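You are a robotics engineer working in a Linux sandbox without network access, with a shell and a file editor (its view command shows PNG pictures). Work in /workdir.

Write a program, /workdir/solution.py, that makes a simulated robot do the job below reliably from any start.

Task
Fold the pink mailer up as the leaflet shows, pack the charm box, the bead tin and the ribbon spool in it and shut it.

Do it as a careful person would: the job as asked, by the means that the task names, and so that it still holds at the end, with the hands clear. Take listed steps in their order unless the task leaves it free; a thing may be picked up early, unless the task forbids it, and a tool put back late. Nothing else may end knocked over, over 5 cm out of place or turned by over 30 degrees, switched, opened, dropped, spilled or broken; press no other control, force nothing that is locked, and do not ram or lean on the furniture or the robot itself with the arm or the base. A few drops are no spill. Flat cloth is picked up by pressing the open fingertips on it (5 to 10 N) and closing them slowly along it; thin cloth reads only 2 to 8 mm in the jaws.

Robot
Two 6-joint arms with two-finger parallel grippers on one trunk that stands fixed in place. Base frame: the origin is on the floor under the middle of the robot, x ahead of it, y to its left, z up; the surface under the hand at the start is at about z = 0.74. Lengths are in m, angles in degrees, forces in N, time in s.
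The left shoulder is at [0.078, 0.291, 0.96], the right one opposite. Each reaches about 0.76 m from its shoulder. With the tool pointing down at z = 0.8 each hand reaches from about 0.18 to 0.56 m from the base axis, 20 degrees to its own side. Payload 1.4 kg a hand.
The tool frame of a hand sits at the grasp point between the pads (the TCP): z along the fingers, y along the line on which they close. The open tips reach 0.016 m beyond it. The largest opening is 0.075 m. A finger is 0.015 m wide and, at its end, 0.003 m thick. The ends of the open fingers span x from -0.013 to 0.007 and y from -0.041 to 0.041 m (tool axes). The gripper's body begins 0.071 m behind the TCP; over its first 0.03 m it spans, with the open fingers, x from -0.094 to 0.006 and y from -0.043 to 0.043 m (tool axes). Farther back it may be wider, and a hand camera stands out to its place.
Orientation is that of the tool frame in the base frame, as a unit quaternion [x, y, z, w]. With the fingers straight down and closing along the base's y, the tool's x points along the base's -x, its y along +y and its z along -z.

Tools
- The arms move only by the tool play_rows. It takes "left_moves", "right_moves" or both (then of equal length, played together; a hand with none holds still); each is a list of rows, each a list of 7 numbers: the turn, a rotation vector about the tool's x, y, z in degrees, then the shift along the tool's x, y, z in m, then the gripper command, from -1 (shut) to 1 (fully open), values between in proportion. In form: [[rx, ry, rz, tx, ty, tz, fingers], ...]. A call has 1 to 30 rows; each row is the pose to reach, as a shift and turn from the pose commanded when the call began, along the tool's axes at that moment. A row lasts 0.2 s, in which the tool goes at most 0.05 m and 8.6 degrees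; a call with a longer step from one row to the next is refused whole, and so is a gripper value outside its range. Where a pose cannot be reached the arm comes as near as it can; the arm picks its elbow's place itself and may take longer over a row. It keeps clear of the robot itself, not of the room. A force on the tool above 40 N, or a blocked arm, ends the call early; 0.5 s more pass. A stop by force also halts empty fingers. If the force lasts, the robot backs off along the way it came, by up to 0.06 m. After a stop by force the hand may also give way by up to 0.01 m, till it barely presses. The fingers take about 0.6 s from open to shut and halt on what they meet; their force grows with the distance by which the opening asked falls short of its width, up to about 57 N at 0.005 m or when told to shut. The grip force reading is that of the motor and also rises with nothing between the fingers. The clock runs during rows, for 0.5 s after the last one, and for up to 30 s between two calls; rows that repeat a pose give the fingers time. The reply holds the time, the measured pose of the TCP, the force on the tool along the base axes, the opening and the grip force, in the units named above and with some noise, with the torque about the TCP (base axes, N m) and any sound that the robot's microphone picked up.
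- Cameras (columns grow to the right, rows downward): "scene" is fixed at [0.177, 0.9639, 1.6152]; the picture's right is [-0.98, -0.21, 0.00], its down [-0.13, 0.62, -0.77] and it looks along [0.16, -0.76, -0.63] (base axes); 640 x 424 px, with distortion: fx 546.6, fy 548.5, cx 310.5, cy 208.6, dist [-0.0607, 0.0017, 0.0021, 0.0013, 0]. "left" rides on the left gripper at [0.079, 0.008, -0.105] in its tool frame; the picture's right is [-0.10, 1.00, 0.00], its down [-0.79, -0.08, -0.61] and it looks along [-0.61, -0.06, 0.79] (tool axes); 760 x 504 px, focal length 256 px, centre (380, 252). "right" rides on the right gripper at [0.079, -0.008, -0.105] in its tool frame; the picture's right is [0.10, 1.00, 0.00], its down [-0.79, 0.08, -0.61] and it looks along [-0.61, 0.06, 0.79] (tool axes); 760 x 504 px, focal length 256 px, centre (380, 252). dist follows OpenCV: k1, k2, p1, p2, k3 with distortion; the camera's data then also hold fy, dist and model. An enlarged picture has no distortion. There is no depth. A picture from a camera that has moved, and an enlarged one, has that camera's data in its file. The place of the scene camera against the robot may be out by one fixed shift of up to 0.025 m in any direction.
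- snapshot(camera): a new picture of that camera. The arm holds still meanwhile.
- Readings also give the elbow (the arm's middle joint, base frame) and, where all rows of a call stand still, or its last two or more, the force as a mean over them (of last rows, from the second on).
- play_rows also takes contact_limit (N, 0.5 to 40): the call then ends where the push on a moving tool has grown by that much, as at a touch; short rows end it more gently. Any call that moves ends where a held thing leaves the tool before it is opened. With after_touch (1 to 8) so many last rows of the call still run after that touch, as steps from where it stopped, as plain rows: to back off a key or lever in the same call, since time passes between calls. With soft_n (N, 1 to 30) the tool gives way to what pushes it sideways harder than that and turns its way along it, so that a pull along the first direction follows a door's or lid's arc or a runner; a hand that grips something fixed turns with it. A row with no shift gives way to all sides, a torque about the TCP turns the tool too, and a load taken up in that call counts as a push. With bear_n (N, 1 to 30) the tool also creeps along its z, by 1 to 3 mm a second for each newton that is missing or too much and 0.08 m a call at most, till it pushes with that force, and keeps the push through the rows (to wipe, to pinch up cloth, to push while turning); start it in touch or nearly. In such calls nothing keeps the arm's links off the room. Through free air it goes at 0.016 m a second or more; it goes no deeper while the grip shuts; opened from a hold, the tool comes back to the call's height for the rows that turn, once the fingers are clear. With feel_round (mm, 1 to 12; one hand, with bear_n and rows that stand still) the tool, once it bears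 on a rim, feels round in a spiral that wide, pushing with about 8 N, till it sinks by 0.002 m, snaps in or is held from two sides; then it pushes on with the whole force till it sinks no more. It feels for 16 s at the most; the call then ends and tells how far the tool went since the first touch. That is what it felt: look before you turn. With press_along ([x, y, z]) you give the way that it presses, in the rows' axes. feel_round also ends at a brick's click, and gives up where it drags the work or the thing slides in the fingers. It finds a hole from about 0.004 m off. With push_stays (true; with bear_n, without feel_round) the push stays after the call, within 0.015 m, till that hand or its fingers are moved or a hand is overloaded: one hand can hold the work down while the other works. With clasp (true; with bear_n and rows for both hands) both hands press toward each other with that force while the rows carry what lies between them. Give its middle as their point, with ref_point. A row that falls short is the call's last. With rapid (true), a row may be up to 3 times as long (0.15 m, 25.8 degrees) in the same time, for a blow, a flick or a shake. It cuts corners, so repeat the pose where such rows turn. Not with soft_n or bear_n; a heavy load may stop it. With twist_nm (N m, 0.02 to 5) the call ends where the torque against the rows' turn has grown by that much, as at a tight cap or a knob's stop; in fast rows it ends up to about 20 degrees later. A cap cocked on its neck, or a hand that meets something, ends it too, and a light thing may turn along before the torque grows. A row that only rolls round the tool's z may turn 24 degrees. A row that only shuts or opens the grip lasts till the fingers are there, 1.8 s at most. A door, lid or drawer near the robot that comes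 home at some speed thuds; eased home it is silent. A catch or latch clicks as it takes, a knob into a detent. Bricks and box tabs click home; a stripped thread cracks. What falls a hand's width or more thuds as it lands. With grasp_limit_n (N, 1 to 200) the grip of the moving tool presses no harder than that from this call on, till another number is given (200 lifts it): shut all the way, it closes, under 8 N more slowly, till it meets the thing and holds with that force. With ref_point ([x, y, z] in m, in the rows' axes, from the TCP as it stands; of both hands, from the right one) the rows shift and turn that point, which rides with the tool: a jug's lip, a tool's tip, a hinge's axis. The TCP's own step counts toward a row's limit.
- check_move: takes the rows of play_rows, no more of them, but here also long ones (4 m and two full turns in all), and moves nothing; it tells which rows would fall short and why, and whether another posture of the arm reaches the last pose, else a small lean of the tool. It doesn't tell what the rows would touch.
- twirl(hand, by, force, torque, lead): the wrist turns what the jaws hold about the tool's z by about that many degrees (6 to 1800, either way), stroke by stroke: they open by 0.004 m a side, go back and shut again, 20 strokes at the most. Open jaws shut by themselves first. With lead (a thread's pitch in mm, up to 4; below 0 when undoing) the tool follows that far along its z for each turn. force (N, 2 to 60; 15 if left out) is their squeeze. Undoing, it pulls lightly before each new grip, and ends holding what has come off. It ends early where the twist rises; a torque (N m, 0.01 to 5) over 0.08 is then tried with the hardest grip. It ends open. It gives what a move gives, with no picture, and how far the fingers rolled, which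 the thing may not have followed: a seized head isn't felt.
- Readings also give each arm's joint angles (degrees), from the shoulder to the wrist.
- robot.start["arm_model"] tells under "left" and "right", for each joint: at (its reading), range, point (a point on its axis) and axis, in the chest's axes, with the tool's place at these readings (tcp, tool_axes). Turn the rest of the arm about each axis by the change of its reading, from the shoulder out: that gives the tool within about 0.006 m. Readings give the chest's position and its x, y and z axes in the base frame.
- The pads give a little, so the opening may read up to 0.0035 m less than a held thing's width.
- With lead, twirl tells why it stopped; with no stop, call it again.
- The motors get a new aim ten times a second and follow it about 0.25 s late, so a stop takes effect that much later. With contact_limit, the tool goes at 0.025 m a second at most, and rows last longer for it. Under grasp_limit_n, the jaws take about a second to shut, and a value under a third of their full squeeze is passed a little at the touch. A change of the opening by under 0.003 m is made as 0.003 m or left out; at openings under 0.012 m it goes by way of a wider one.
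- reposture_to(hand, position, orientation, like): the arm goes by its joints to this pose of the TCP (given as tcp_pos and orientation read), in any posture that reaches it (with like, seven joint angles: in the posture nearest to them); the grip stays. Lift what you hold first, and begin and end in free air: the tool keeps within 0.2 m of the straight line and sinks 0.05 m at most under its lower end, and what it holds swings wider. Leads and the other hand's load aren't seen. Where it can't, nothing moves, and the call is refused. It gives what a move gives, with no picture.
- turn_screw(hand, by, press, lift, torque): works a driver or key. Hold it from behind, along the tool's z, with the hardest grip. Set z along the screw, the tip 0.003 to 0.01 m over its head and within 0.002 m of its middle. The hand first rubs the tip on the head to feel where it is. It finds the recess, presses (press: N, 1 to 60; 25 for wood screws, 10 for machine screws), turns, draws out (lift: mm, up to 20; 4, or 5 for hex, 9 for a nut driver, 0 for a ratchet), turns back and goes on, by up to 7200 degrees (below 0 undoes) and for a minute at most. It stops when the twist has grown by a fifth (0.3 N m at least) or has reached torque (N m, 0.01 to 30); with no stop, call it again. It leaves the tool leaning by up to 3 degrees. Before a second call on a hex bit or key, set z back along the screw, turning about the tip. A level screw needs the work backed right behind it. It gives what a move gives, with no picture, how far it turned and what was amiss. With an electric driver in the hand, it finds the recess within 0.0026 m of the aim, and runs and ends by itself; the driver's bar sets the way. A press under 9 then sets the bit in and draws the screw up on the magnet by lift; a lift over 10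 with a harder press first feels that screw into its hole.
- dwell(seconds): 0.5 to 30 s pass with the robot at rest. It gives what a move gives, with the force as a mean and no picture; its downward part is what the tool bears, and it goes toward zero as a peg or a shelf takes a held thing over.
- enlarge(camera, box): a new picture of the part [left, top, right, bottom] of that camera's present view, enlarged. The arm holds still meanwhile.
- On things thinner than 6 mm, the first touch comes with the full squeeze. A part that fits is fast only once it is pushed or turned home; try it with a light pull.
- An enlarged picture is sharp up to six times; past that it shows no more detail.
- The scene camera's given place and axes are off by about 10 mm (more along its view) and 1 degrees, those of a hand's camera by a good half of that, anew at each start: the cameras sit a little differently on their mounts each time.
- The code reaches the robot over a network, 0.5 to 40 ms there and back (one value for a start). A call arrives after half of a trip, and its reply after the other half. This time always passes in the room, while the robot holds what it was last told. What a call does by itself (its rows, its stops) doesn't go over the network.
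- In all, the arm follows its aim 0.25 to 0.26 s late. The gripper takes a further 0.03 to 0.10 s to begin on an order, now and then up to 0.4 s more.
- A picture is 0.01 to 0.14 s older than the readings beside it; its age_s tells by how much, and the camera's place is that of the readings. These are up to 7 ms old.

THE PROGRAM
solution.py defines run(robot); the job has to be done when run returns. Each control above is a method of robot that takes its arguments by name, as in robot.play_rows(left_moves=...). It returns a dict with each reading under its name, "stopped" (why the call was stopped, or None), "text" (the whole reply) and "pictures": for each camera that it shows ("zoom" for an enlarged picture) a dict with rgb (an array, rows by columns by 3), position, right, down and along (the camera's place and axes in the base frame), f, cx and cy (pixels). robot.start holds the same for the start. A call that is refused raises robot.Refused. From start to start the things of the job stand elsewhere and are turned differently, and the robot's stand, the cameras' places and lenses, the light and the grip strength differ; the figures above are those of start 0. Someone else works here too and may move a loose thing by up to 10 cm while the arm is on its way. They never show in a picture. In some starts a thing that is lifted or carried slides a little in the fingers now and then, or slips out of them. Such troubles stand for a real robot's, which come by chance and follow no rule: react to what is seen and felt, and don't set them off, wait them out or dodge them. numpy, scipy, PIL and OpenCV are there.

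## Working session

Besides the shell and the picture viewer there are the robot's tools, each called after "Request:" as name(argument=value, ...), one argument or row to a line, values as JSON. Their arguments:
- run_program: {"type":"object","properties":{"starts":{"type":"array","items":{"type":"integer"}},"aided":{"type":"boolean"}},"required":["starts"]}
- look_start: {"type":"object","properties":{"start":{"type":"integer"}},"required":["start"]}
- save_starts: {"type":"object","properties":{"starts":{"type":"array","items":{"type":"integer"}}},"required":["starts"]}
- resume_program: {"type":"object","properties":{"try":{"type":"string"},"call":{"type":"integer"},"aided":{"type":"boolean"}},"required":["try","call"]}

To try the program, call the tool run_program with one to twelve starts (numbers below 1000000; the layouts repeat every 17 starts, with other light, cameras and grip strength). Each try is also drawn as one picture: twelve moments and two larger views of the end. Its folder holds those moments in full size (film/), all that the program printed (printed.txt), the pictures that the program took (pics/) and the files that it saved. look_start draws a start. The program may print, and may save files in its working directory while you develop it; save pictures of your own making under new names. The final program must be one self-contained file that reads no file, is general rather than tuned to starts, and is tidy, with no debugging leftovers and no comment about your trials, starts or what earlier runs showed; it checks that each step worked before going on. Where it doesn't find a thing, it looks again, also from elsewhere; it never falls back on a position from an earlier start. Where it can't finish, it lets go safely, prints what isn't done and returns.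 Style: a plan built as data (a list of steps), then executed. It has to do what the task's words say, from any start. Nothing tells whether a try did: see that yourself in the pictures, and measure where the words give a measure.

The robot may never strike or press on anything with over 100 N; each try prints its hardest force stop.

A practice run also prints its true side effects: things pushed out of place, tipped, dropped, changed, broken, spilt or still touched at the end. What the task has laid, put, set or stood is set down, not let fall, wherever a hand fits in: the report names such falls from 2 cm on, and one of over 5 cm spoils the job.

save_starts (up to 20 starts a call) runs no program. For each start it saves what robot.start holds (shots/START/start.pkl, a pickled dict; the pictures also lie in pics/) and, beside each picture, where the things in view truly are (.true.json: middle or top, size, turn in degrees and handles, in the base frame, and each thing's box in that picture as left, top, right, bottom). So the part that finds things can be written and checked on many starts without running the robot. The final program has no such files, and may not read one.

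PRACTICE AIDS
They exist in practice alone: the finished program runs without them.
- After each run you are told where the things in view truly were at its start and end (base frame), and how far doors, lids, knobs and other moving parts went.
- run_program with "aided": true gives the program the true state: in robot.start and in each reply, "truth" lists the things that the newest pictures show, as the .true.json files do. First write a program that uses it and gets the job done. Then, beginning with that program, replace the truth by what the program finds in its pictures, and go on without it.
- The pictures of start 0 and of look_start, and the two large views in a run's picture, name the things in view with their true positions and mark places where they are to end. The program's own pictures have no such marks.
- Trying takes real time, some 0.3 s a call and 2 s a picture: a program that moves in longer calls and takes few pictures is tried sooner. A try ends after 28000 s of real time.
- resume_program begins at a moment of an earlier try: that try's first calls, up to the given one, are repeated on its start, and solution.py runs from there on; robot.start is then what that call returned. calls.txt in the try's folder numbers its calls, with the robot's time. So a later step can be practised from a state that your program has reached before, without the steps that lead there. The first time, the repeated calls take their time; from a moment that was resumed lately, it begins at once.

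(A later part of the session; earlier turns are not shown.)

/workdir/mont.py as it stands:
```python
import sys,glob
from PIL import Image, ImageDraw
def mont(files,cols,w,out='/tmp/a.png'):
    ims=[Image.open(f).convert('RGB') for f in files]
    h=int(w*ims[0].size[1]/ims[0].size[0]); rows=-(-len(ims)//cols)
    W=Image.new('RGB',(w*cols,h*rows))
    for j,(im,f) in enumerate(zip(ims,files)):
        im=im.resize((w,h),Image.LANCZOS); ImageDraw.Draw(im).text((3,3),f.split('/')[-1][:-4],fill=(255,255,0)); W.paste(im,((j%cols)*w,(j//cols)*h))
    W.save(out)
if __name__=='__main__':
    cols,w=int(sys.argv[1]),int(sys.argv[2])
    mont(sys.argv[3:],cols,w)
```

```bash
cd /workdir; ls; ls src dev runs | head -120; wc -l src/*.py dev/*.py; cat solution.py; cat dry.sh lg.sh
```

```text
ba0.py
cal0.py
cal1.py
cal2.py
dev
dry.sh
fr.py
geo0.py
lg.sh
mont.py
pics
rect0.py
runs
shots
solution.py
src
start0
t_guess.py
dev:
__pycache__
body.pkl
body2.pkl
bot.py
dv.py
ex.py
fit_body.py
fit_body2.py
fit_body3.py
fit_body4.py
kin.py
layouts.py
pin.py
plan.py
vis0.py

runs:
002_start11
003_start11
004_start3
005_start3
006_start10
006_start3
007_start3
008_start3
009_start3
010_start3
011_start3
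012_start3
013_start3
014_start3
015_start3
016_start3
017_start3
018_start3
019_start3
020_start3
021_start3
022_start3
023_start3
024_start3
025_start3
026_start3
027_start3
028_start3
029_start3
030_start3
031_start3
032_start3
033_start3
034_start3
035_start3
036_start3
037_start3
038_start3
039_start3
040_start3
041_start3
042_start3
043_start3
044_start3
045_start3
046_start3
047_start3
048_start3
049_start3
050_start3
051_start3
052_start3
053_start3
054_start3
055_start3
056_start3

src:
a_geom.py
b_arm.py
c_box.py
c_vision.py
d_blank.py
e_hands.py
  100 src/a_geom.py
  234 src/b_arm.py
   54 src/c_box.py
   96 src/c_vision.py
  105 src/d_blank.py
  107 src/e_hands.py
   72 dev/bot.py
  106 dev/dv.py
   77 dev/ex.py
   22 dev/fit_body.py
   33 dev/fit_body2.py
   23 dev/fit_body3.py
   42 dev/fit_body4.py
   52 dev/kin.py
   23 dev/layouts.py
   45 dev/pin.py
  134 dev/plan.py
   56 dev/vis0.py
 1381 total
import sys,time; sys.path.insert(0,'/workdir/dev')
from ex import *
@guarded
def run(robot):
    b=load(robot,'051_start3','backup'); b.call('dwell',seconds=0.5); sync(b)
    swap(b,'left'); carry(b,[on_table(.388,-.16,0)]); sync(b); b.save('lhold')
    raise_side(b,'right'); b.save('raised'); sync(b)
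    roll_side(b,'right'); press_side(b,'right'); b.save('rolled')
#!/bin/bash
cd /workdir; DRY=1 python3 -c "
import runpy; runpy.run_path('/workdir/solution.py')['run'](None)" 2>&1 | tail -${1:-25}
#!/bin/bash
d=$(ls -d /workdir/runs/* | tail -1); echo $d; cat $d/log.txt | cut -c1-${W:-230}; tail -12 $d/printed.txt | cut -c1-200
if [ -n "$1" ]; then python3 /workdir/mont.py $1 $2 $(ls $d/pics/*_${3:-zoom}.png | grep -v /000_ | tail -${4:-12}); fi
```

```bash
cd /workdir; cat src/a_geom.py src/b_arm.py
```

```text
import cv2
import numpy as np
from scipy.ndimage import map_coordinates
from scipy.optimize import least_squares
from scipy.spatial.transform import Rotation

SIDES = ("left", "right")
TABLE = 0.740
X, Y, Z = np.eye(3)


class Trouble(Exception):
    """A step did not come out as it should."""


# ---------------------------------------------------------------- geometry

def unit(v):
    v = np.asarray(v, float)
    return v / np.linalg.norm(v)


def sin(degrees):
    return np.sin(np.radians(degrees))


def cos(degrees):
    return np.cos(np.radians(degrees))


def pose(R=None, p=(0, 0, 0)):
    T = np.eye(4)
    if R is not None:
        T[:3, :3] = R
    T[:3, 3] = p
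    return T


def inv(T):
    return pose(T[:3, :3].T, -T[:3, :3].T @ T[:3, 3])


def app(T, points):
    return np.asarray(points, float) @ T[:3, :3].T + T[:3, 3]


def app_each(poses, point):
    return (np.asarray(poses) @ np.r_[point, 1])[:, :3]


def rot(axis, degrees):
    x, y, z = unit(axis)
    K = np.array([[0, -z, y], [z, 0, -x], [-y, x, 0]])
    return np.eye(3) + sin(degrees) * K + (1 - cos(degrees)) * K @ K


def about(point, axis, degrees):
    R = rot(axis, degrees)
    return pose(R, point - R @ np.asarray(point, float))


def rotvec(R):
    return Rotation.from_matrix(R).as_rotvec()


def nudge(v):
    """The pose of a turn v[:3] (degrees) and a shift v[3:] (mm)."""
    return pose(Rotation.from_rotvec(v[:3], degrees=True).as_matrix(), np.asarray(v[3:]) / 1000)


def frame(z, x):
    """Axes with the given z, and an x as near the given one as may be."""
    z, x = unit(z), np.asarray(x, float)
    x = unit(x - z * (x @ z))
    return np.column_stack([x, np.cross(z, x), z])


def between(A, B, t):
    turn = Rotation.from_rotvec(t * rotvec(A[:3, :3].T @ B[:3, :3])).as_matrix()
    return pose(A[:3, :3] @ turn, A[:3, 3] + t * (B[:3, 3] - A[:3, 3]))


def apart(A, B):
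    """Distance and angle between two poses."""
    return np.linalg.norm(A[:3, 3] - B[:3, 3]), np.degrees(np.linalg.norm(rotvec(A[:3, :3].T @ B[:3, :3])))


def on_table(x, y, yaw):
    return pose(rot(Z, yaw), (x, y, TABLE))


def heading(T):
    return np.degrees(np.arctan2(T[1, 0], T[0, 0]))


def downward(p, yaw=0.0, pitch=0.0, roll=0.0):
    """A tool pose with the fingers down, then leant forward (pitch) and to the left (roll), and turned."""
    return pose(rot(Z, yaw) @ rot(Y, -pitch) @ rot(X, roll) @ frame(-Z, -X), p)


# ---------------------------------------------------------------- arms

JOINTS = [0, 1, 3, 4, 5, 6]
WRIST = (-0.044, 0, -0.167)
JOINT_LAG = np.array([0.2, 0.75, 0.55, 0.45, 0.45, 0.38])   # degrees by which friction holds each joint back
STIFFNESS = np.array([80, 80, 80, 10, 10, 10])              # N m per radian
MOST_GIVE = (0.114, 18.5)                                   # with more than this (m, degrees) an arm counts as blocked
BACKLASH = np.array([0.16, 0.03, 0.0, 0.0, 0.0, 0.05])      # degrees by which each link trails its motor
# Expected spread of what is calibrated: camera mount, arm base, joint zeros, sag per N m.
SPREAD = np.array([0.8, 0.8, 0.8, 8, 8, 14, 0.3, 0.3, 0.3, 5, 5, 3, 1, 1, 1.5, 2, 1.5, 1, 0.1, 0.15, 0.4, 0.4])


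class Arm:
    """Kinematics of one arm, with the difference between where it reads and where it truly is."""

    contact = (0, 0, 0.016)   # the point of the tool that pushes

    def __init__(self, start, side):
        model = start["arm_model"][side]
        chest = pose(None, (0, 0, start["chest position"][2]))
        self.side = side
        self.rest = np.array(model["at"])[JOINTS]
        self.limits = np.array(model["range"])[JOINTS]
        self.points = app(chest, np.array(model["point"])[JOINTS])
        self.axes = np.array([unit(a) for a in np.array(model["axis"])[JOINTS]])
        self.tool = pose(frame(model["tool_axes"][2], model["tool_axes"][0]), app(chest, model["tcp"]))
        self.command = self.reading(start)
        self.given_mount = inv(self.command) @ Picture(start["pictures"][side]).pose
        self.q = self.wanted = self.solve(self.command, self.rest)[0]
        self.lead = np.zeros(6)
        self.push = np.zeros(3)
        self.trailing = np.zeros(6)
        self.opening = start[side + "_gripper_width"]
        self.calibrate(np.zeros(len(SPREAD)))

    def calibrate(self, values):
        self.values = values
        self.mount = self.given_mount @ nudge(values[:6])
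        self.base = pose(None, self.points[0]) @ nudge(values[6:12]) @ pose(None, -self.points[0])
        self.zeros = values[12:18]
        self.sag = np.r_[0, values[18:22], 0]

    def reading(self, reply):
        return pose(Rotation.from_quat(reply[self.side + "_orientation"]).as_matrix(), reply[self.side + "_tcp_pos"])

    def chain(self, q):
        """The tool's pose, and a point and the direction of each joint's axis."""
        T, points, axes = np.eye(4), [], []
        for point, axis, turn in zip(self.points, self.axes, q - self.rest):
            points.append(app(T, point))
            axes.append(T[:3, :3] @ axis)
            T = T @ about(point, axis, turn)
        return T @ self.tool, np.array(points), np.array(axes)

    def solve(self, T, q):
        """Joint angles near q that read as the pose T, and by how much they miss it."""
        q = np.array(q, float)
        for _ in range(30):
            now, points, axes = self.chain(q)
            miss = np.r_[T[:3, 3] - now[:3, 3], 0.2 * rotvec(T[:3, :3] @ now[:3, :3].T)]
            if np.linalg.norm(miss) < 2e-5:
                break
            J = np.vstack([np.cross(axes, now[:3, 3] - points).T, 0.2 * axes.T])
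            step = np.linalg.solve(J.T @ J + 1e-5 * np.eye(6), J.T @ miss)
            q += np.degrees(step * min(1, 0.4 / np.abs(step).max()))
            q[2] = np.clip(q[2], 1, 178)
        return q, np.linalg.norm(miss)

    def weight(self, q):
        """The torque that the links' weight puts on each joint."""
        T, points, axes = self.chain(q)
        middles = np.vstack([(points[1:4] + points[2:5]) / 2, app(T, [(-0.044, 0, -0.15), (-0.035, 0, -0.085)])])
        pull = np.outer([1.4, 1.0, 0.45, 0.4, 0.7], -9.8 * Z)
        torques = np.einsum("jlk,jk->jl", np.cross(middles[None] - points[:, None], pull[None]), axes)
        return (torques * np.triu(np.ones((6, 5)), -1)).sum(1)

    def true_pose(self, q, trailing=0.0, weight=None):
        weight = self.weight(q) if weight is None else weight
        return self.base @ self.chain(q + self.zeros + self.sag * weight - BACKLASH * trailing)[0]

    def joints_for(self, T, near):
        """The readings at which the tool truly has the pose T, and the degrees left to the nearest joint stop."""
        q, miss = self.solve(inv(self.base) @ T, near + self.zeros)
        q = q - self.zeros - self.sag * self.weight(q)
        room = np.minimum(q - self.limits[:, 0], self.limits[:, 1] - q)
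        room[2] -= 15
        return q, (room.min() if miss < 1e-3 else -90.0)

    def give(self, q, force):
        """The degrees by which the joints give way when the fingertips push with this force."""
        T, points, axes = self.chain(q)
        return np.degrees(np.cross(axes, app(T, self.contact) - points) @ force / STIFFNESS)

    def felt(self):
        """The force with which the fingertips push, as the joints' give tells it."""
        T, points, axes = self.chain(self.q)
        levers = np.cross(axes, app(T, self.contact) - points) / (STIFFNESS * JOINT_LAG)[:, None]
        return self.push + np.linalg.lstsq(levers, np.radians(self.wanted - self.q) / JOINT_LAG, rcond=None)[0]

    def posture(self, T):
        bearing = np.degrees(np.arctan2(*(app(T, WRIST)[:2] - self.points[0, :2])[::-1]))
        return self.joints_for(T, np.array([bearing * self.axes[0, 2], 30, 100, 50, 90, 0]))

    def room(self, T):
        return self.posture(T)[1]

    def swing(self, goals):
        """Poses on the way to each goal in turn along which the joints turn evenly."""
        path, q = [], self.wanted
        for goal in goals:
            before, q = q, self.posture(goal)[0]
            count = int(np.abs(q - before).max() / 12) + 1
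            path += [self.true_pose(before + (q - before) * k / count) for k in range(1, count)] + [goal]
        return path

    @property
    def pose(self):
        return self.true_pose(self.q, self.trailing)

    @property
    def aim(self):
        return self.true_pose(self.wanted)


class Rig:
    """The robot, moved in true poses of the tools."""

    def __init__(self, robot):
        self.robot = robot
        self.reply = robot.start
        self.arms = {side: Arm(robot.start, side) for side in SIDES}

    def call(self, name, **arguments):
        reply = getattr(self.robot, name)(**arguments)
        if "clock" in reply:
            self.reply = reply
            for arm in self.arms.values():
                arm.q = arm.solve(arm.reading(reply), np.array(reply[arm.side + "_joint angles"])[JOINTS])[0]
        return reply

    def force(self, side):
        return np.array(self.reply.get(side + "_mean force", self.reply[side + "_contact_force"]))

    def width(self, side):
        return self.reply[side + "_gripper_width"]

    def plan_rows(self, arm, path, pushes, step):
        """For each row on the way through the poses of path: joints wanted, their lead, the push and the command."""
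        rows, last, q, lead, pushed, command = [], arm.aim, arm.wanted, arm.lead, arm.push, arm.command
        for goal, push in zip(path, np.broadcast_to(pushes, (len(path), 3))):
            distance, angle = apart(last, goal)
            change = np.linalg.norm(push - pushed)
            count = int(np.ceil(max((distance + 0.002 * change) / step, (angle + change) / min(6.0, 400 * step), 1e-3)))
            for t in np.arange(1, count + 1) / count:
                new, room = arm.joints_for(between(last, goal, t), q)
                if room < -6:
                    raise Trouble(f"the {arm.side} hand cannot reach {np.round(goal[:3, 3], 3)}")
                force = pushed + t * (push - pushed)
                lead = np.clip(lead + 2 * (new - q), -JOINT_LAG, JOINT_LAG)
                q = new
                force = force / max(1, *np.divide(apart(arm.chain(q)[0], arm.chain(q + arm.give(q, force))[0]), MOST_GIVE))
                before, command = command, arm.chain(q + lead + arm.give(q, force))[0]
                parts = int(max(np.divide(apart(before, command), (0.045, 8)))) + 1
                rows += [(q, lead, force, between(before, command, (k + 1) / parts)) for k in range(parts)]
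            last, pushed = goal, push
        return rows

    def move(self, paths, pushes=None, step=0.03, opening=None, linger=0, **options):
        """Take the hands along their paths (side: poses), pushing as told (side: forces). Tells if it was stopped."""
        plans = {side: self.plan_rows(self.arms[side], np.reshape(path, (-1, 4, 4)), (pushes or {}).get(side, 0.0), step)
                 for side, path in paths.items()}
        count = max(map(len, plans.values())) + linger
        for side, plan in plans.items():
            plan += plan[-1:] * (count - len(plan))
            if opening is not None:
                self.arms[side].opening = opening
        for first in range(0, count, 30):
            parts = {side: plan[first:first + 30] for side, plan in plans.items()}
            moves = {side + "_moves": self.as_rows(self.arms[side], part) for side, part in parts.items()}
            check = self.call("check_move", **moves)["text"]
            if "fall short" in check:
                raise Trouble(check)
            stopped = self.call("play_rows", **moves, **options)["stopped"]
            for side, part in parts.items():
                self.note_command(self.arms[side], part, stopped)
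            if stopped:
                return True
        return False

    @staticmethod
    def as_rows(arm, part):
        fingers = float(np.clip(arm.opening / 0.0375 - 1, -1, 1))
        steps = [inv(arm.command) @ row[-1] for row in part]
        return [[*np.degrees(rotvec(T[:3, :3])).tolist(), *T[:3, 3].tolist(), fingers] for T in steps]

    def note_command(self, arm, part, stopped):
        """After a stop the command lies on the rows' line, as far along as the tool got."""
        if stopped:
            commands = [arm.command] + [row[-1] for row in part]
            line = [between(a, b, t) for a, b in zip(commands, commands[1:]) for t in np.linspace(0, 1, 21)]
            here = arm.reading(self.reply)
            arm.command = min(line, key=lambda T: np.dot(apart(T, here), (1, 0.002)))
            if "the measured one" in self.reply["text"]:
                arm.command = here
            arm.wanted, arm.lead, arm.push = arm.solve(arm.command, arm.q)[0], np.zeros(6), np.zeros(3)
        else:
            arm.wanted, arm.lead, arm.push, arm.command = part[-1]
        arm.trailing = arm.lead / JOINT_LAG

    def go(self, side, path, push=0.0, **options):
        return self.move({side: path}, {side: push}, **options)

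    def travel(self, side, goals, **options):
        return self.go(side, self.arms[side].swing(np.reshape(goals, (-1, 4, 4))), **options)

    def shift(self, side, by, **options):
        return self.go(side, pose(None, by) @ self.arms[side].aim, **options)

    def fingers(self, side, opening, **options):
        arm = self.arms[side]
        self.go(side, arm.aim, arm.push, opening=opening, linger=2, **options)
        return self.width(side)

    def look(self, side, box=None):
        """A picture from a hand's camera, with the calibrated pose of that camera."""
        if box is None:
            picture = Picture(self.call("snapshot", camera=side)["pictures"][side])
        else:
            picture = Picture(self.call("enlarge", camera=side, box=box)["pictures"]["zoom"])
        arm = self.arms[side]
        picture.pose = arm.pose @ arm.mount
        return picture
```

```bash
cd /workdir; cat src/c_box.py src/e_hands.py dev/dv.py dev/ex.py
```

```text
# ---------------------------------------------------------------- the mailer
# Its axes: origin on the table under the middle of its floor, x from the front wall to the lid, y to the left.

CARD = 0.003
SIGN = {"left": 1, "right": -1}


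def mirrored(half):
    return half + [(x, -y) for x, y in half[::-1]]


def make_panels():
    """For each panel: its parent, its crease, and its corners in the flat blank, counter-clockwise."""
    table = [("floor", None, (0, 0), (1, 0), mirrored([(59, 93.3), (-59, 93.3)])),
             ("front wall", "floor", (-59, 0), (-1, 0), mirrored([(-59, 90), (-120.8, 90)])),
             ("back wall", "floor", (59, 0), (1, 0), mirrored([(121.5, 90), (59, 90)])),
             ("lid", "back wall", (122.2, 0), (1, 0), mirrored([(234, 82.3), (122.2, 82.3)])),
             ("tuck flap", "lid", (234, 0), (1, 0), mirrored([(291, 56.8), (286, 69), (272.2, 76.7), (234, 76.7)]))]
    ear = [(61.4, 90), (118.7, 90), (116.8, 118.5), (103, 143.4), (65.4, 143.4)]
    for side, s in SIGN.items():
        for name, parent, crease, corners in (
                ("front ear", "front wall", (-90, 90), [(-x, y) for x, y in ear[::-1]]),
                ("back ear", "back wall", (90, 90), ear),
                ("outer wall", "floor", (0, 93.3), [(-59.8, 93.3), (59.8, 93.3), (59.8, 156.3), (-59.8, 156.3)]),
                ("wall top", side + " outer wall", (0, 156.3), [(-56, 156.3), (56, 156.3), (56, 163.3), (-56, 163.3)]),
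                ("inner wall", side + " wall top", (0, 163.3), [(-55.6, 163.3), (55.6, 163.3), (52.8, 222.3), (-52.8, 222.3)]),
                ("lid wing", "lid", (175, 82.3), [(122.5, 82.3), (227.6, 82.3), (209.4, 134.7), (171.4, 134.7), (153.2, 123.5),
                                                  (137.6, 110.4), (127.2, 96.8)])):
            table.append((f"{side} {name}", parent, (crease[0], s * crease[1]), (0, s), [(x, s * y) for x, y in corners[::s]]))
    return {name: Panel(parent, crease, out, corners) for name, parent, crease, out, corners in table}


class Panel:
    """Its own axes: origin in the middle of its crease, x away from the crease, z out of its inner face."""

    def __init__(self, parent, crease, out, corners):
        self.parent = parent
        self.flat = pose(frame(Z, (*out, 0)), (*np.divide(crease, 1000), CARD / 2))
        self.corners = app(inv(self.flat), np.c_[np.divide(corners, 1000), np.full(len(corners), CARD / 2)])


PANELS = make_panels()


def fold(angles):
    """The pose of each panel in the mailer's axes, with the creases at these angles (0 where none is given).
    The angle "tipped" is that by which the whole has tipped over the crease of its back wall."""
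    poses, moved = {}, {None: about(PANELS["back wall"].flat[:3, 3], Y, angles.get("tipped", 0.0))}
    for name, panel in PANELS.items():
        poses[name] = moved[panel.parent] @ panel.flat @ pose(rot(Y, -angles.get(name, 0.0)))
        moved[name] = poses[name] @ inv(panel.flat)
    return poses


# ---------------------------------------------------------------- what the hands can do to the mailer

TIP = (0, 0, 0.016)


def grip(x, y, lean, flip):
    """The tool's pose in a panel's axes, with its tips at x, y. Without lean (toward y) they point at the crease."""
    z = np.array([-cos(lean), sin(lean), 0])
    R = np.column_stack([np.cross(flip * Z, z), flip * Z, z])
    return pose(R, np.array([x, y, 0]) - R @ TIP)


def back(T, distance):
    return T @ pose(None, (0, 0, -distance))


class Bench(Rig):
    """The robot at the mailer, whose pose is self.M. Points, directions and forces are given in the mailer's axes."""

    holder = None

    def hand(self, point, z, x, at=TIP):
        """The tool's pose that has its point `at` on `point`, its z along z and its x about along x."""
        R = frame(z, x)
        return self.M @ pose(R, np.asarray(point, float) - R @ at)

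    def vec(self, v):
        return np.asarray(v, float) @ self.M[:3, :3].T

    def tip(self, side, at=TIP):
        return app(inv(self.M) @ self.arms[side].pose, at)

    def hold(self, side, point, z, x, force):
        T = self.hand(point, z, x)
        self.go(side, [pose(None, 0.08 * Z) @ T, pose(None, 0.008 * Z) @ T], opening=0)
        self.go(side, T, -3 * Z, step=0.01)
        self.go(side, T, -force * Z, linger=1)
        self.holder = side, force

    def unhold(self, side, rise=0.08):
        T = self.arms[side].aim
        self.go(side, [T, pose(None, rise * Z) @ T])
        self.holder = None

    def work(self, side, path, pushes=0.0, opening=None, **options):
        """Move one hand, pushing as told; a hand that holds the mailer down leans against that push."""
        if opening is not None:
            self.arms[side].opening = opening
        path = np.reshape(path, (-1, 4, 4))
        paths, pushes = {side: path}, {side: self.vec(np.broadcast_to(pushes, (len(path), 3)))}
        if self.holder:
            other, force = self.holder
            paths[other], pushes[other] = self.arms[other].aim, -force * Z - 0.5 * pushes[side][-1] * (1, 1, 0)
        return self.move(paths, pushes, **options)

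    def place(self, panel, changes=None, M=None):
        return (self.M if M is None else M) @ fold({**self.angles, **(changes or {})})[panel]

    def pinch(self, side, panel, G, run_up=0.05, opening=0.04):
        T = self.place(panel) @ G
        self.travel(side, back(T, run_up), opening=opening)
        self.go(side, T, step=0.02, linger=1)
        return self.fingers(side, 0)

    def let_go(self, side, run_up=0.05, opening=0.04):
        arm = self.arms[side]
        self.go(side, arm.aim)
        self.fingers(side, opening)
        self.go(side, back(arm.aim, run_up))
        if self.holder and self.holder[0] == side:
            self.holder = None

    def follow(self, side, poses, ways, force, most=12.0, stride=0.010, trace=None):
        """Push a panel along a path of poses, each time with the force that it took last, along that pose's way.
        Returns the forces felt, by the index of the pose that was reached."""
        arm, tips, felt, reached = self.arms[side], app_each(poses, TIP), [], 0
        length = np.r_[0, np.cumsum(np.linalg.norm(np.diff(tips, axis=0), axis=1))]
        for _ in range(int(length[-1] / stride) + 12):
            goal = min(np.searchsorted(length, length[reached] + stride), len(poses) - 1)
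            self.work(side, poses[goal], force * ways[reached], step=0.015)
            reached = np.linalg.norm(tips - app(arm.pose, TIP), axis=1).argmin()
            force = float(np.clip(arm.felt() @ self.vec(ways[reached]), 0, most))
            felt.append((reached, force))
            if trace:
                trace(reached, force)
            if length[-1] - length[reached] < 0.003 or force == most:
                break
        return np.array(felt)

    def drag(self, goal):
        """Press on both inner walls and slide the mailer. The fingers slip a third of the way, so they go farther."""
        spots = {side: (0, 0.2 * s, CARD) for side, s in SIGN.items()}

        def on(side, M, height=0.0):
            p = app(M, spots[side]) + height * Z
            out = (p - self.arms[side].points[0]) * (1, 1, 0)
            z = -Z + unit(out) * np.interp(np.linalg.norm(out), (0.42, 0.66), (0, 0.9))
            R = frame(z, -out)
            return pose(R, p - R @ TIP)

        M = self.M
        ends = [between(M, goal, t) for t in np.linspace(0, 1.45, 9)[1:]]
        self.move({side: [on(side, M, 0.1), on(side, M, 0.01)] for side in SIDES}, opening=0)
        self.move({side: on(side, M) for side in SIDES}, {side: -5 * Z for side in SIDES}, linger=1)
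        pushes = {side: [-5 * Z + 2 * unit(on(side, b)[:3, 3] - on(side, a)[:3, 3]) for a, b in zip([M] + ends, ends)] for side in SIDES}
        self.move({side: [on(side, T) for T in ends] for side in SIDES}, pushes, step=0.015, linger=2)
        self.move({side: [on(side, ends[-1]), on(side, ends[-1], 0.1)] for side in SIDES})
import sys,glob,pickle,os
for _f in sorted(glob.glob('/workdir/src/*.py')): exec(compile(open(_f).read(),_f,'exec'),globals())
np.set_printoptions(suppress=True,linewidth=200,formatter={'float':lambda x:f'{x:g}','int':str})
SH={'front wall':'FW','back wall':'BW','lid':'LID'}
class Dev(Bench):
    n=0; truth=None
    def call(s,name,**kw):
        if s.robot is None: return dry_call(s,name,kw)
        r=Bench.call(s,name,**kw); s.n+=1
        if 'truth' in r: s.truth=r['truth']
        if name in('play_rows','reposture_to'):
            for l in r['text'].split('\n'):
                if not l.startswith(('clock','left_','right_','chest','stops so','left joints','right joints')): print('    !',s.n,l[:200].replace('the force on the tool changed by as much as was asked; the commanded pose now lies on the row\'s line, as far along as the tool got','touch'))
        return r
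    def __getstate__(s):
        d=dict(s.__dict__); d.pop('robot'); d['reply']={k:v for k,v in d['reply'].items() if k!='pictures'}; return d
    def save(s,name):
        if not DRY: pickle.dump(s,open(f'state_{name}.pkl','wb')); print(f'== saved {name} at call {s.n}')
    def T(s): return {t['name']:t for t in (s.truth or [])}
    def angs(s):
        if DRY: return __import__('collections').defaultdict(lambda:45)
        sh=lambda n:SH.get(n[12:],''.join(w[0] for w in n.split()[2:]).upper())
        return {sh(n):t['now'] for n,t in sorted(s.T().items()) if 'now' in t}
    def trueM(s):
        m=s.T()['pink mailer']; return on_table(*m['centre'][:2],m['yaw']+90)
    def rep(s,k,tag='',pt=(0,0,.016),only=None):
        if DRY: return
        a=s.arms[k]; I=inv(s.M); p=app(I@a.pose,pt)*1000; e=app(I@a.aim,pt)*1000-p; m=s.T().get('pink mailer',{'centre':[0,0,0],'yaw':0,'tilt':0})
        c=app(I,m['centre'])*1000
        print(f'{s.n:3d} {tag:8s}{k[0]}',np.round(p,1),'aim+',np.round(e).astype(int),'felt',np.round(I[:3,:3]@a.felt(),1),f'w{s.width(k)*1000:.1f}','| box',np.round(c).astype(int),round(m['yaw']+90-heading(s.M)),m['tilt'],' '.join(f'{n}={v:.0f}' for n,v in s.angs().items() if (abs(v)>1.5 if only is None else n in only)))
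    def note_command(s,arm,part,stopped):
        Bench.note_command(s,arm,part,stopped)
        if DRY: arm.q=arm.wanted
    def look(s,*a,**k):
        return None if DRY else Bench.look(s,*a,**k)
    def scene(s,half=0.2,at=(0.03,0,0.05)):
        if DRY: return
        sc=s.sc; pts=sc.project(app(s.M,np.array(at)+half*np.array([(1,0,0),(-1,0,0),(0,1,0),(0,-1,0)])))
        c=pts.mean(0); w=np.abs(pts-c).max(); 
        s.call('enlarge',camera='scene',box=[int(max(0,c[0]-w)),int(max(0,c[1]-w*.66)),int(min(639,c[0]+w)),int(min(423,c[1]+w*.66))])
def quiet():
    if not DRY: sys.stdout=open('log.txt','w',buffering=1)
DRY=bool(os.environ.get('DRY'))
def guarded(f):
    def run(robot):
        quiet()
        try: f(robot)
        except Exception as e:
            import traceback; tb=traceback.extract_tb(e.__traceback__)
            print('CRASH',repr(e)[:300],[(os.path.basename(t.filename),t.lineno) for t in tb][1:])
    return run
def dry_call(s,name,kw):
    s.n+=1
    if name=='play_rows':
        import plan
        L={}
        for k,a in s.arms.items():
            rows=kw.get(k+'_moves'); L[k]=np.array([a.command@nudge(np.r_[r[:3],np.array(r[3:6])*1000]) for r in rows] if rows else [a.command]*len(next(v for n,v in kw.items() if n.endswith('_moves'))))
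        worst={}
        for i in range(len(L['left'])):
            g,far,room,q=plan.gaps('left',L['left'][i:i+1],s.arms['left'].opening,np.eye(4),{},('right',L['right'][i],s.arms['right'].opening))
            g2,far2,room2,_=plan.gaps('right',L['right'][i:i+1],s.arms['right'].opening,np.eye(4),{})
            for n,d,f in (('hands',g['other'][0],far),('plateL',g['plate'][0],far),('plateR',g2['plate'][0],far2)):
                if d.min()<worst.get(n,(0.008,))[0]: worst[n]=(d.min(),f[d.argmin()],i)
            for n,r in (('roomL',room[0]),('roomR',room2[0])):
                if r/1000<worst.get(n,(0.005,))[0]: worst[n]=(r/1000,0,i)
        if worst:
            import traceback; ln=[t.lineno for t in traceback.extract_stack() if t.filename.endswith('solution.py')]
            print('   dry',s.n,'line',ln,' '.join(f'{n}:{d*1000:.0f}@{f*1000:.0f}r{i}' for n,(d,f,i) in worst.items()))
    return {'text':'','stopped':None}
def load(robot,run,name):
    s=pickle.load(open(f'/workdir/runs/{run}/state_{name}.pkl','rb')); s.robot=robot
    for a in s.arms.values(): a.__dict__.setdefault('push',np.zeros(3))
    return s
def tool(M,point,z,x,at=(0,0,.016)):
    R=frame(z,x); return M@pose(R,np.asarray(point,float)-R@at)
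def relocate(b,k):
    p=b.look(k); C=fit_flat(p,b.M)
    if C is None: print('   relocate failed'); return b.M
    M=p.pose@inv(C); print('   relocated',np.round(app(inv(b.M),M[:3,3])*1000,1),round(heading(M)-heading(b.M),1)); 
    b.M=on_table(M[0,3],M[1,3],heading(M)); return b.M
def truthM(b):
    T=b.T(); A=[];B=[]
    for n,p in (('front wall',(-59,0)),('back wall',(59,0)),('left outer wall',(0,93.3)),('right outer wall',(0,-93.3))):
        if 'pink mailer '+n in T: A.append(p);B.append(T['pink mailer '+n]['pivot'][:2])
    A=np.array(A+[(0,0)])/1000;B=np.array(B+[T['pink mailer']['centre'][:2]]); a=A-A.mean(0); c=B-B.mean(0)
    yaw=np.degrees(np.arctan2((a[:,0]*c[:,1]-a[:,1]*c[:,0]).sum(),(a*c).sum())) if len(A)>2 else T['pink mailer']['yaw']+90
    return on_table(*(B.mean(0)-rot(Z,yaw)[:2,:2]@A.mean(0)),yaw)
def sync(b,guess=None):
    b.__dict__.setdefault('angles',{})
    if DRY: b.angles=dict(b.angles,**(guess or {})); return b.M
    T=b.T(); b.angles=dict(b.angles,**{n[12:]:t['now'] for n,t in T.items() if 'now' in t})
    if 'pink mailer' in T: b.angles['tipped']=T['pink mailer']['tilt'] if T['pink mailer']['tilt']>5 and b.angles.get('right outer wall',0)<20 else 0
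    P=fold(b.angles); N=[n for n in('front wall','back wall','left outer wall','right outer wall','left front ear','right front ear','left back ear','right back ear') if 'pink mailer '+n in T]
    A=np.array([P[n][:2,3] for n in N]); B=np.array([T['pink mailer '+n]['pivot'][:2] for n in N]); 
    k=[i for i,n in enumerate(N) if 'wall' in n]
    if len(k)>1: A,B=A[k],B[k]
    a=A-A.mean(0); c=B-B.mean(0)
    yaw=np.degrees(np.arctan2((a[:,0]*c[:,1]-a[:,1]*c[:,0]).sum(),(a*c).sum()))
    M=on_table(*(B.mean(0)-rot(Z,yaw)[:2,:2]@A.mean(0)),yaw)
    if not hasattr(b,'off'): b.off=b.M@inv(M)
    b.M=b.off@M; return b.M
ABB={'FW':'front wall','BW':'back wall','LID':'lid','TF':'tuck flap','TIP':'tipped'}
for _s in SIDES:
    for _n in ('front ear','back ear','outer wall','wall top','inner wall','lid wing'): ABB[(_s[0]+''.join(w[0] for w in _n.split())).upper()]=_s+' '+_n
def ang(**k): return {ABB[a]:v for a,v in k.items()}
from dv import *
OTHER={'left':'right','right':'left'}
def holder(b,s,force=10,FW=83):
    G=grip(.032,-SIGN[s]*.06,SIGN[s]*27,SIGN[s]); T=b.place('front wall')@G
    b.travel(s,pose(None,.03*Z)@back(T,.07),opening=.04); b.pinch(s,'front wall',G,.05); b.G=G
    b.go(s,b.place('front wall',ang(FW=FW))@G,-force*Z); b.holder=s,force; b.angles['front wall']=FW
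def carry(b,Ms):
    s,f=b.holder
    b.go(s,b.arms[s].aim,-1*Z); b.go(s,[b.place('front wall',M=M)@b.G for M in Ms],-1*Z,step=.025); b.M=Ms[-1]; b.go(s,b.arms[s].aim,-f*Z)
def park(b,s): b.travel(s,downward((.28,.2 if s=='left' else -.45,.96),0))
EARS={'RFE':[((.1,.56,-.82),(0,.8,.6)),((0,.56,-.83),(-.2,.8,.58)),((-.15,.56,-.82),(-.2,.8,.58))],
   'RBE':[((0,.7,-.7),(-1,0,0)),((0,.6,-.8),(-.3,.8,.58)),((.28,.56,-.78),(0,.8,.58))],
   'LFE':[((.2,-.7,-.67),(0,.7,-.7)),((.1,-.74,-.67),(.1,.66,-.7)),((-.14,-.72,-.68),(.25,.66,-.7))],
   'LBE':[((0,-.78,-.62),(-1,0,0)),((.05,-.74,-.66),(-.1,.66,-.7)),((.3,-.74,-.6),(.5,.66,-.6))]}
def ear(b,e,hold=5,top=None):
    s='left' if e[0]=='L' else 'right'; keys=EARS[e]; g=SIGN[s]; top=top or (170 if e[1]=='B' else 165)
    def at(a):
        z,x=[[np.interp(a,(55,105,170),[k[j][i] for k in keys]) for i in range(3)] for j in(0,1)]; h=np.interp(a,(30,90),(.022,.032))
        if e[1]=='B':
            psi=np.interp(a,(20,70,160),(0,10,50)); z=np.array([sin(psi),-g*cos(psi),-.9]); x=(-cos(psi),-g*sin(psi),0); h=.02
        P=fold({**b.angles,**ang(**{e:a})})[ABB[e]]; p=app(P,(np.interp(a,(30,90),(.044,.041)),0,-.007))
        p+=P[:3,1]*(h-p[2])/P[2,1]; return b.hand(p,z,x),P[:3,2]
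    T=at(-33)[0]; b.travel(s,[pose(None,b.vec((-.06 if e[1]=='B' else .05,g*.07,.06)))@T,pose(None,b.vec((0,g*.04,.005)))@T],opening=0); b.work(s,T); b.rep(s,e)
    for As,f in(((-10,20,40,60),1.3),((80,100,120,140),1.3),((155,top),2)):
        T,D=zip(*map(at,As)); b.work(s,T,f*np.array(D),step=.015); b.rep(s,f'{e}{As[-1]}',only=('FW','BW',e))
    b.call('dwell',seconds=hold); T=[at(a)[0] for a in(150,120,95,75)]
    b.work(s,T+[pose(None,b.vec((0,g*.04,.07)))@T[-1]]); b.rep(s,'rest'); sync(b,ang(**{e:95}))
def raise_back(b,s):
    g=SIGN[s]; w=s+' lid wing'
    def at(a):
        P=fold({**b.angles,'back wall':a})[w]; return b.hand(app(P,(.036,g*.015,-.010)),(.2,-g*.88,-.42),(-1,0,0)),P[:3,2]
    a0=b.angles['back wall']; T=at(a0-8)[0]; b.travel(s,[pose(None,b.vec((-.08,g*.08,.02)))@T,pose(None,b.vec((0,g*.045,0)))@T]); b.work(s,T); b.rep(s,'behind')
    T,D=zip(*map(at,np.linspace(a0,100,4))); b.work(s,T,.7*np.array(D),step=.015); b.rep(s,'pushed'); b.call('dwell',seconds=1)
    T=at(80)[0]; b.work(s,[T,pose(None,b.vec((0,g*.05,0)))@T]); b.rep(s,'free'); sync(b,ang(BW=82))
def side_pose(b,s,sz,t,w=0,lean=25,u=0):
    n=SIGN[s]*Y; z=(-Z*cos(t)-n*sin(t))*cos(lean)+X*sin(lean); at=(0,-np.sign(frame(z,-X)[:,1]@n)*w/2,.016)
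    return b.hand(n*(.0933+sz[0])+Z*sz[1]+X*u,z,-X,at),at
def raise_side(b,s):
    o,f=b.holder; n=SIGN[s]*Y; S=lambda *a,**k:side_pose(b,s,*a,**k)[0]; b.angles['front wall']=91; H=b.place('front wall')@b.G
    b.travel(s,[S((.16,.1),45),S((.155,.03),50)],opening=0)
    b.go(o,H,0*Z); b.go(o,b.M@pose(None,.02*Z)@about(-n*.093,X,4*SIGN[s])@inv(b.M)@H,step=.015); b.rep(o,'lifted')
    b.go(s,[S((.15,.008),50),S((.105,.008),50)],step=.02); b.rep(s,'under')
    b.go(o,H,step=.015); b.go(o,H,-f*Z); b.rep(o,'down')
    for As in((15,30),(45,60),(75,88)):
        b.work(s,[S((.1*cos(a-5),.1*sin(a-5)),np.interp(a,(40,90),(50,35))) for a in As],[1.2*(Z*cos(a)-n*sin(a)) for a in As],step=.02); b.rep(s,f'up{As[-1]}')
def pry(b,s,N=3,A=62):
    n=SIGN[s]*Y; w=.05; E=n*.2223; hinge=n*.0933
    zt=lambda t:(-Z*cos(t)-n*sin(t))*cos(15)+X*sin(15); at=(.0,np.sign(frame(zt(6),-X)[:,1]@n)*w/2,.016)
    H=lambda p,t=6:b.hand(p,zt(t),-X,at); W=lambda *a,**k:b.work(s,*a,**k)
    b.travel(s,H(E+.015*n+.09*Z),opening=w); W(H(E+.008*n+.006*Z),linger=1)
    W([H(E+.007*n)]*2,[0*Z,-2*Z],step=.01); W(H(E),-3*n-2*Z,step=.01); b.rep(s,'edge',at)
    As=np.linspace(0,A,7)[1:]; arc=lambda a,r=.129:hinge+r*(n*cos(a)+Z*sin(a))
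    W([H(arc(a,.129-a*.00005),6+.3*a) for a in As],[-N*(n*cos(a)+Z*sin(a))+min(a/16,1)*(Z*cos(a)-n*sin(a)) for a in As],step=.02); b.rep(s,'up',at)
    W([H(arc(A*.55,.13),12),H(arc(A*.55,.155),12),H(arc(A*.7,.2),12)],step=.015); b.rep(s,'free',at); sync(b,ang(**{s[0].upper()+'OW':20}))
def reposition(b,Ms):
    G=grip(.032,0,0,-1); T=b.place('front wall')@G
    b.travel('right',back(T,.09),opening=.04); b.pinch('right','front wall',G,.05); b.rep('right','pinch')
    b.go('right',[b.place('front wall',M=M)@G for M in Ms],-1*Z,step=.025); b.M=Ms[-1]; b.let_go('right',.08); b.rep('right','carried'); sync(b)
def roll_side(b,s,w=.045):
    n=SIGN[s]*Y; S=lambda *a,**k:side_pose(b,s,*a,w=w,**k)[0]; at=side_pose(b,s,(0,0),0,w)[1]; O=[s[0].upper()+k for k in('OW','WT','IW','FE','BE')]+['BW','FW']
    b.work(s,S((.018,.09),35),opening=w,linger=2); b.rep(s,'open',at,O)
    for sz,t,f in(((-.004,.09),35,(-3.5,0)),((-.017,.084),33,(-4,-3)),((-.025,.073),28,(-3,-5)),((-.027,.063),22,(-1.5,-6)),((-.032,.052),16,(-1,-5)),((-.036,.038),8,(0,-3)),((-.036,.016),0,(0,-1))):
        b.work(s,S(sz,t,lean=22),f[0]*n+f[1]*Z,step=.015); b.rep(s,f'{sz[1]}',at,O)
    b.arms[s].opening=.028; b.work(s,side_pose(b,s,(-.017,.022),0,.028,32,.012)[0],linger=1); b.rep(s,'w28',only=O)
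    P=lambda z,lean=48,u=.032:side_pose(b,s,(-.0035,z),0,0,lean,u)[0]
    b.work(s,side_pose(b,s,(-.017,.024),0,.028,48,.032)[0],step=.015); b.rep(s,'leant',only=O)
    b.work(s,P(.024),opening=.0125,linger=3); b.rep(s,'w12',only=O); b.save('squeezed'+s[0])
def press_side(b,s,forces=(8,14,20,25,30,35)):
    O=[s[0].upper()+k for k in('OW','WT','IW','FE','BE')]+['BW','FW']; P=lambda z,lean=48,u=.032:side_pose(b,s,(-.0035,z),0,0,lean,u)[0]
    b.arms[s].contact=(.004,0,-.071)
    for f in forces:
        b.work(s,P(.012),-f*Z,step=.015,linger=1); b.rep(s,f'press{f}',only=O)
    b.fingers(s,0); b.rep(s,'shut',only=O); b.fingers(s,.0135);  b.rep(s,'loose',only=O); b.fingers(s,0); b.rep(s,'shut',only=O); b.look(s); b.save('pressed'+s[0])
    b.work(s,P(.018)); b.rep(s,'unloaded',only=O); b.arms[s].contact=TIP
    b.fingers(s,.03); b.rep(s,'opened',only=O); b.go(s,pose(None,.07*Z)@b.arms[s].aim); b.rep(s,'free',only=O); b.look(s)
def swap(b,s):
    o=OTHER[s]; park(b,s); b.let_go(o,.07); park(b,o); sync(b); holder(b,s); sync(b); b.rep(s,'hold')
```

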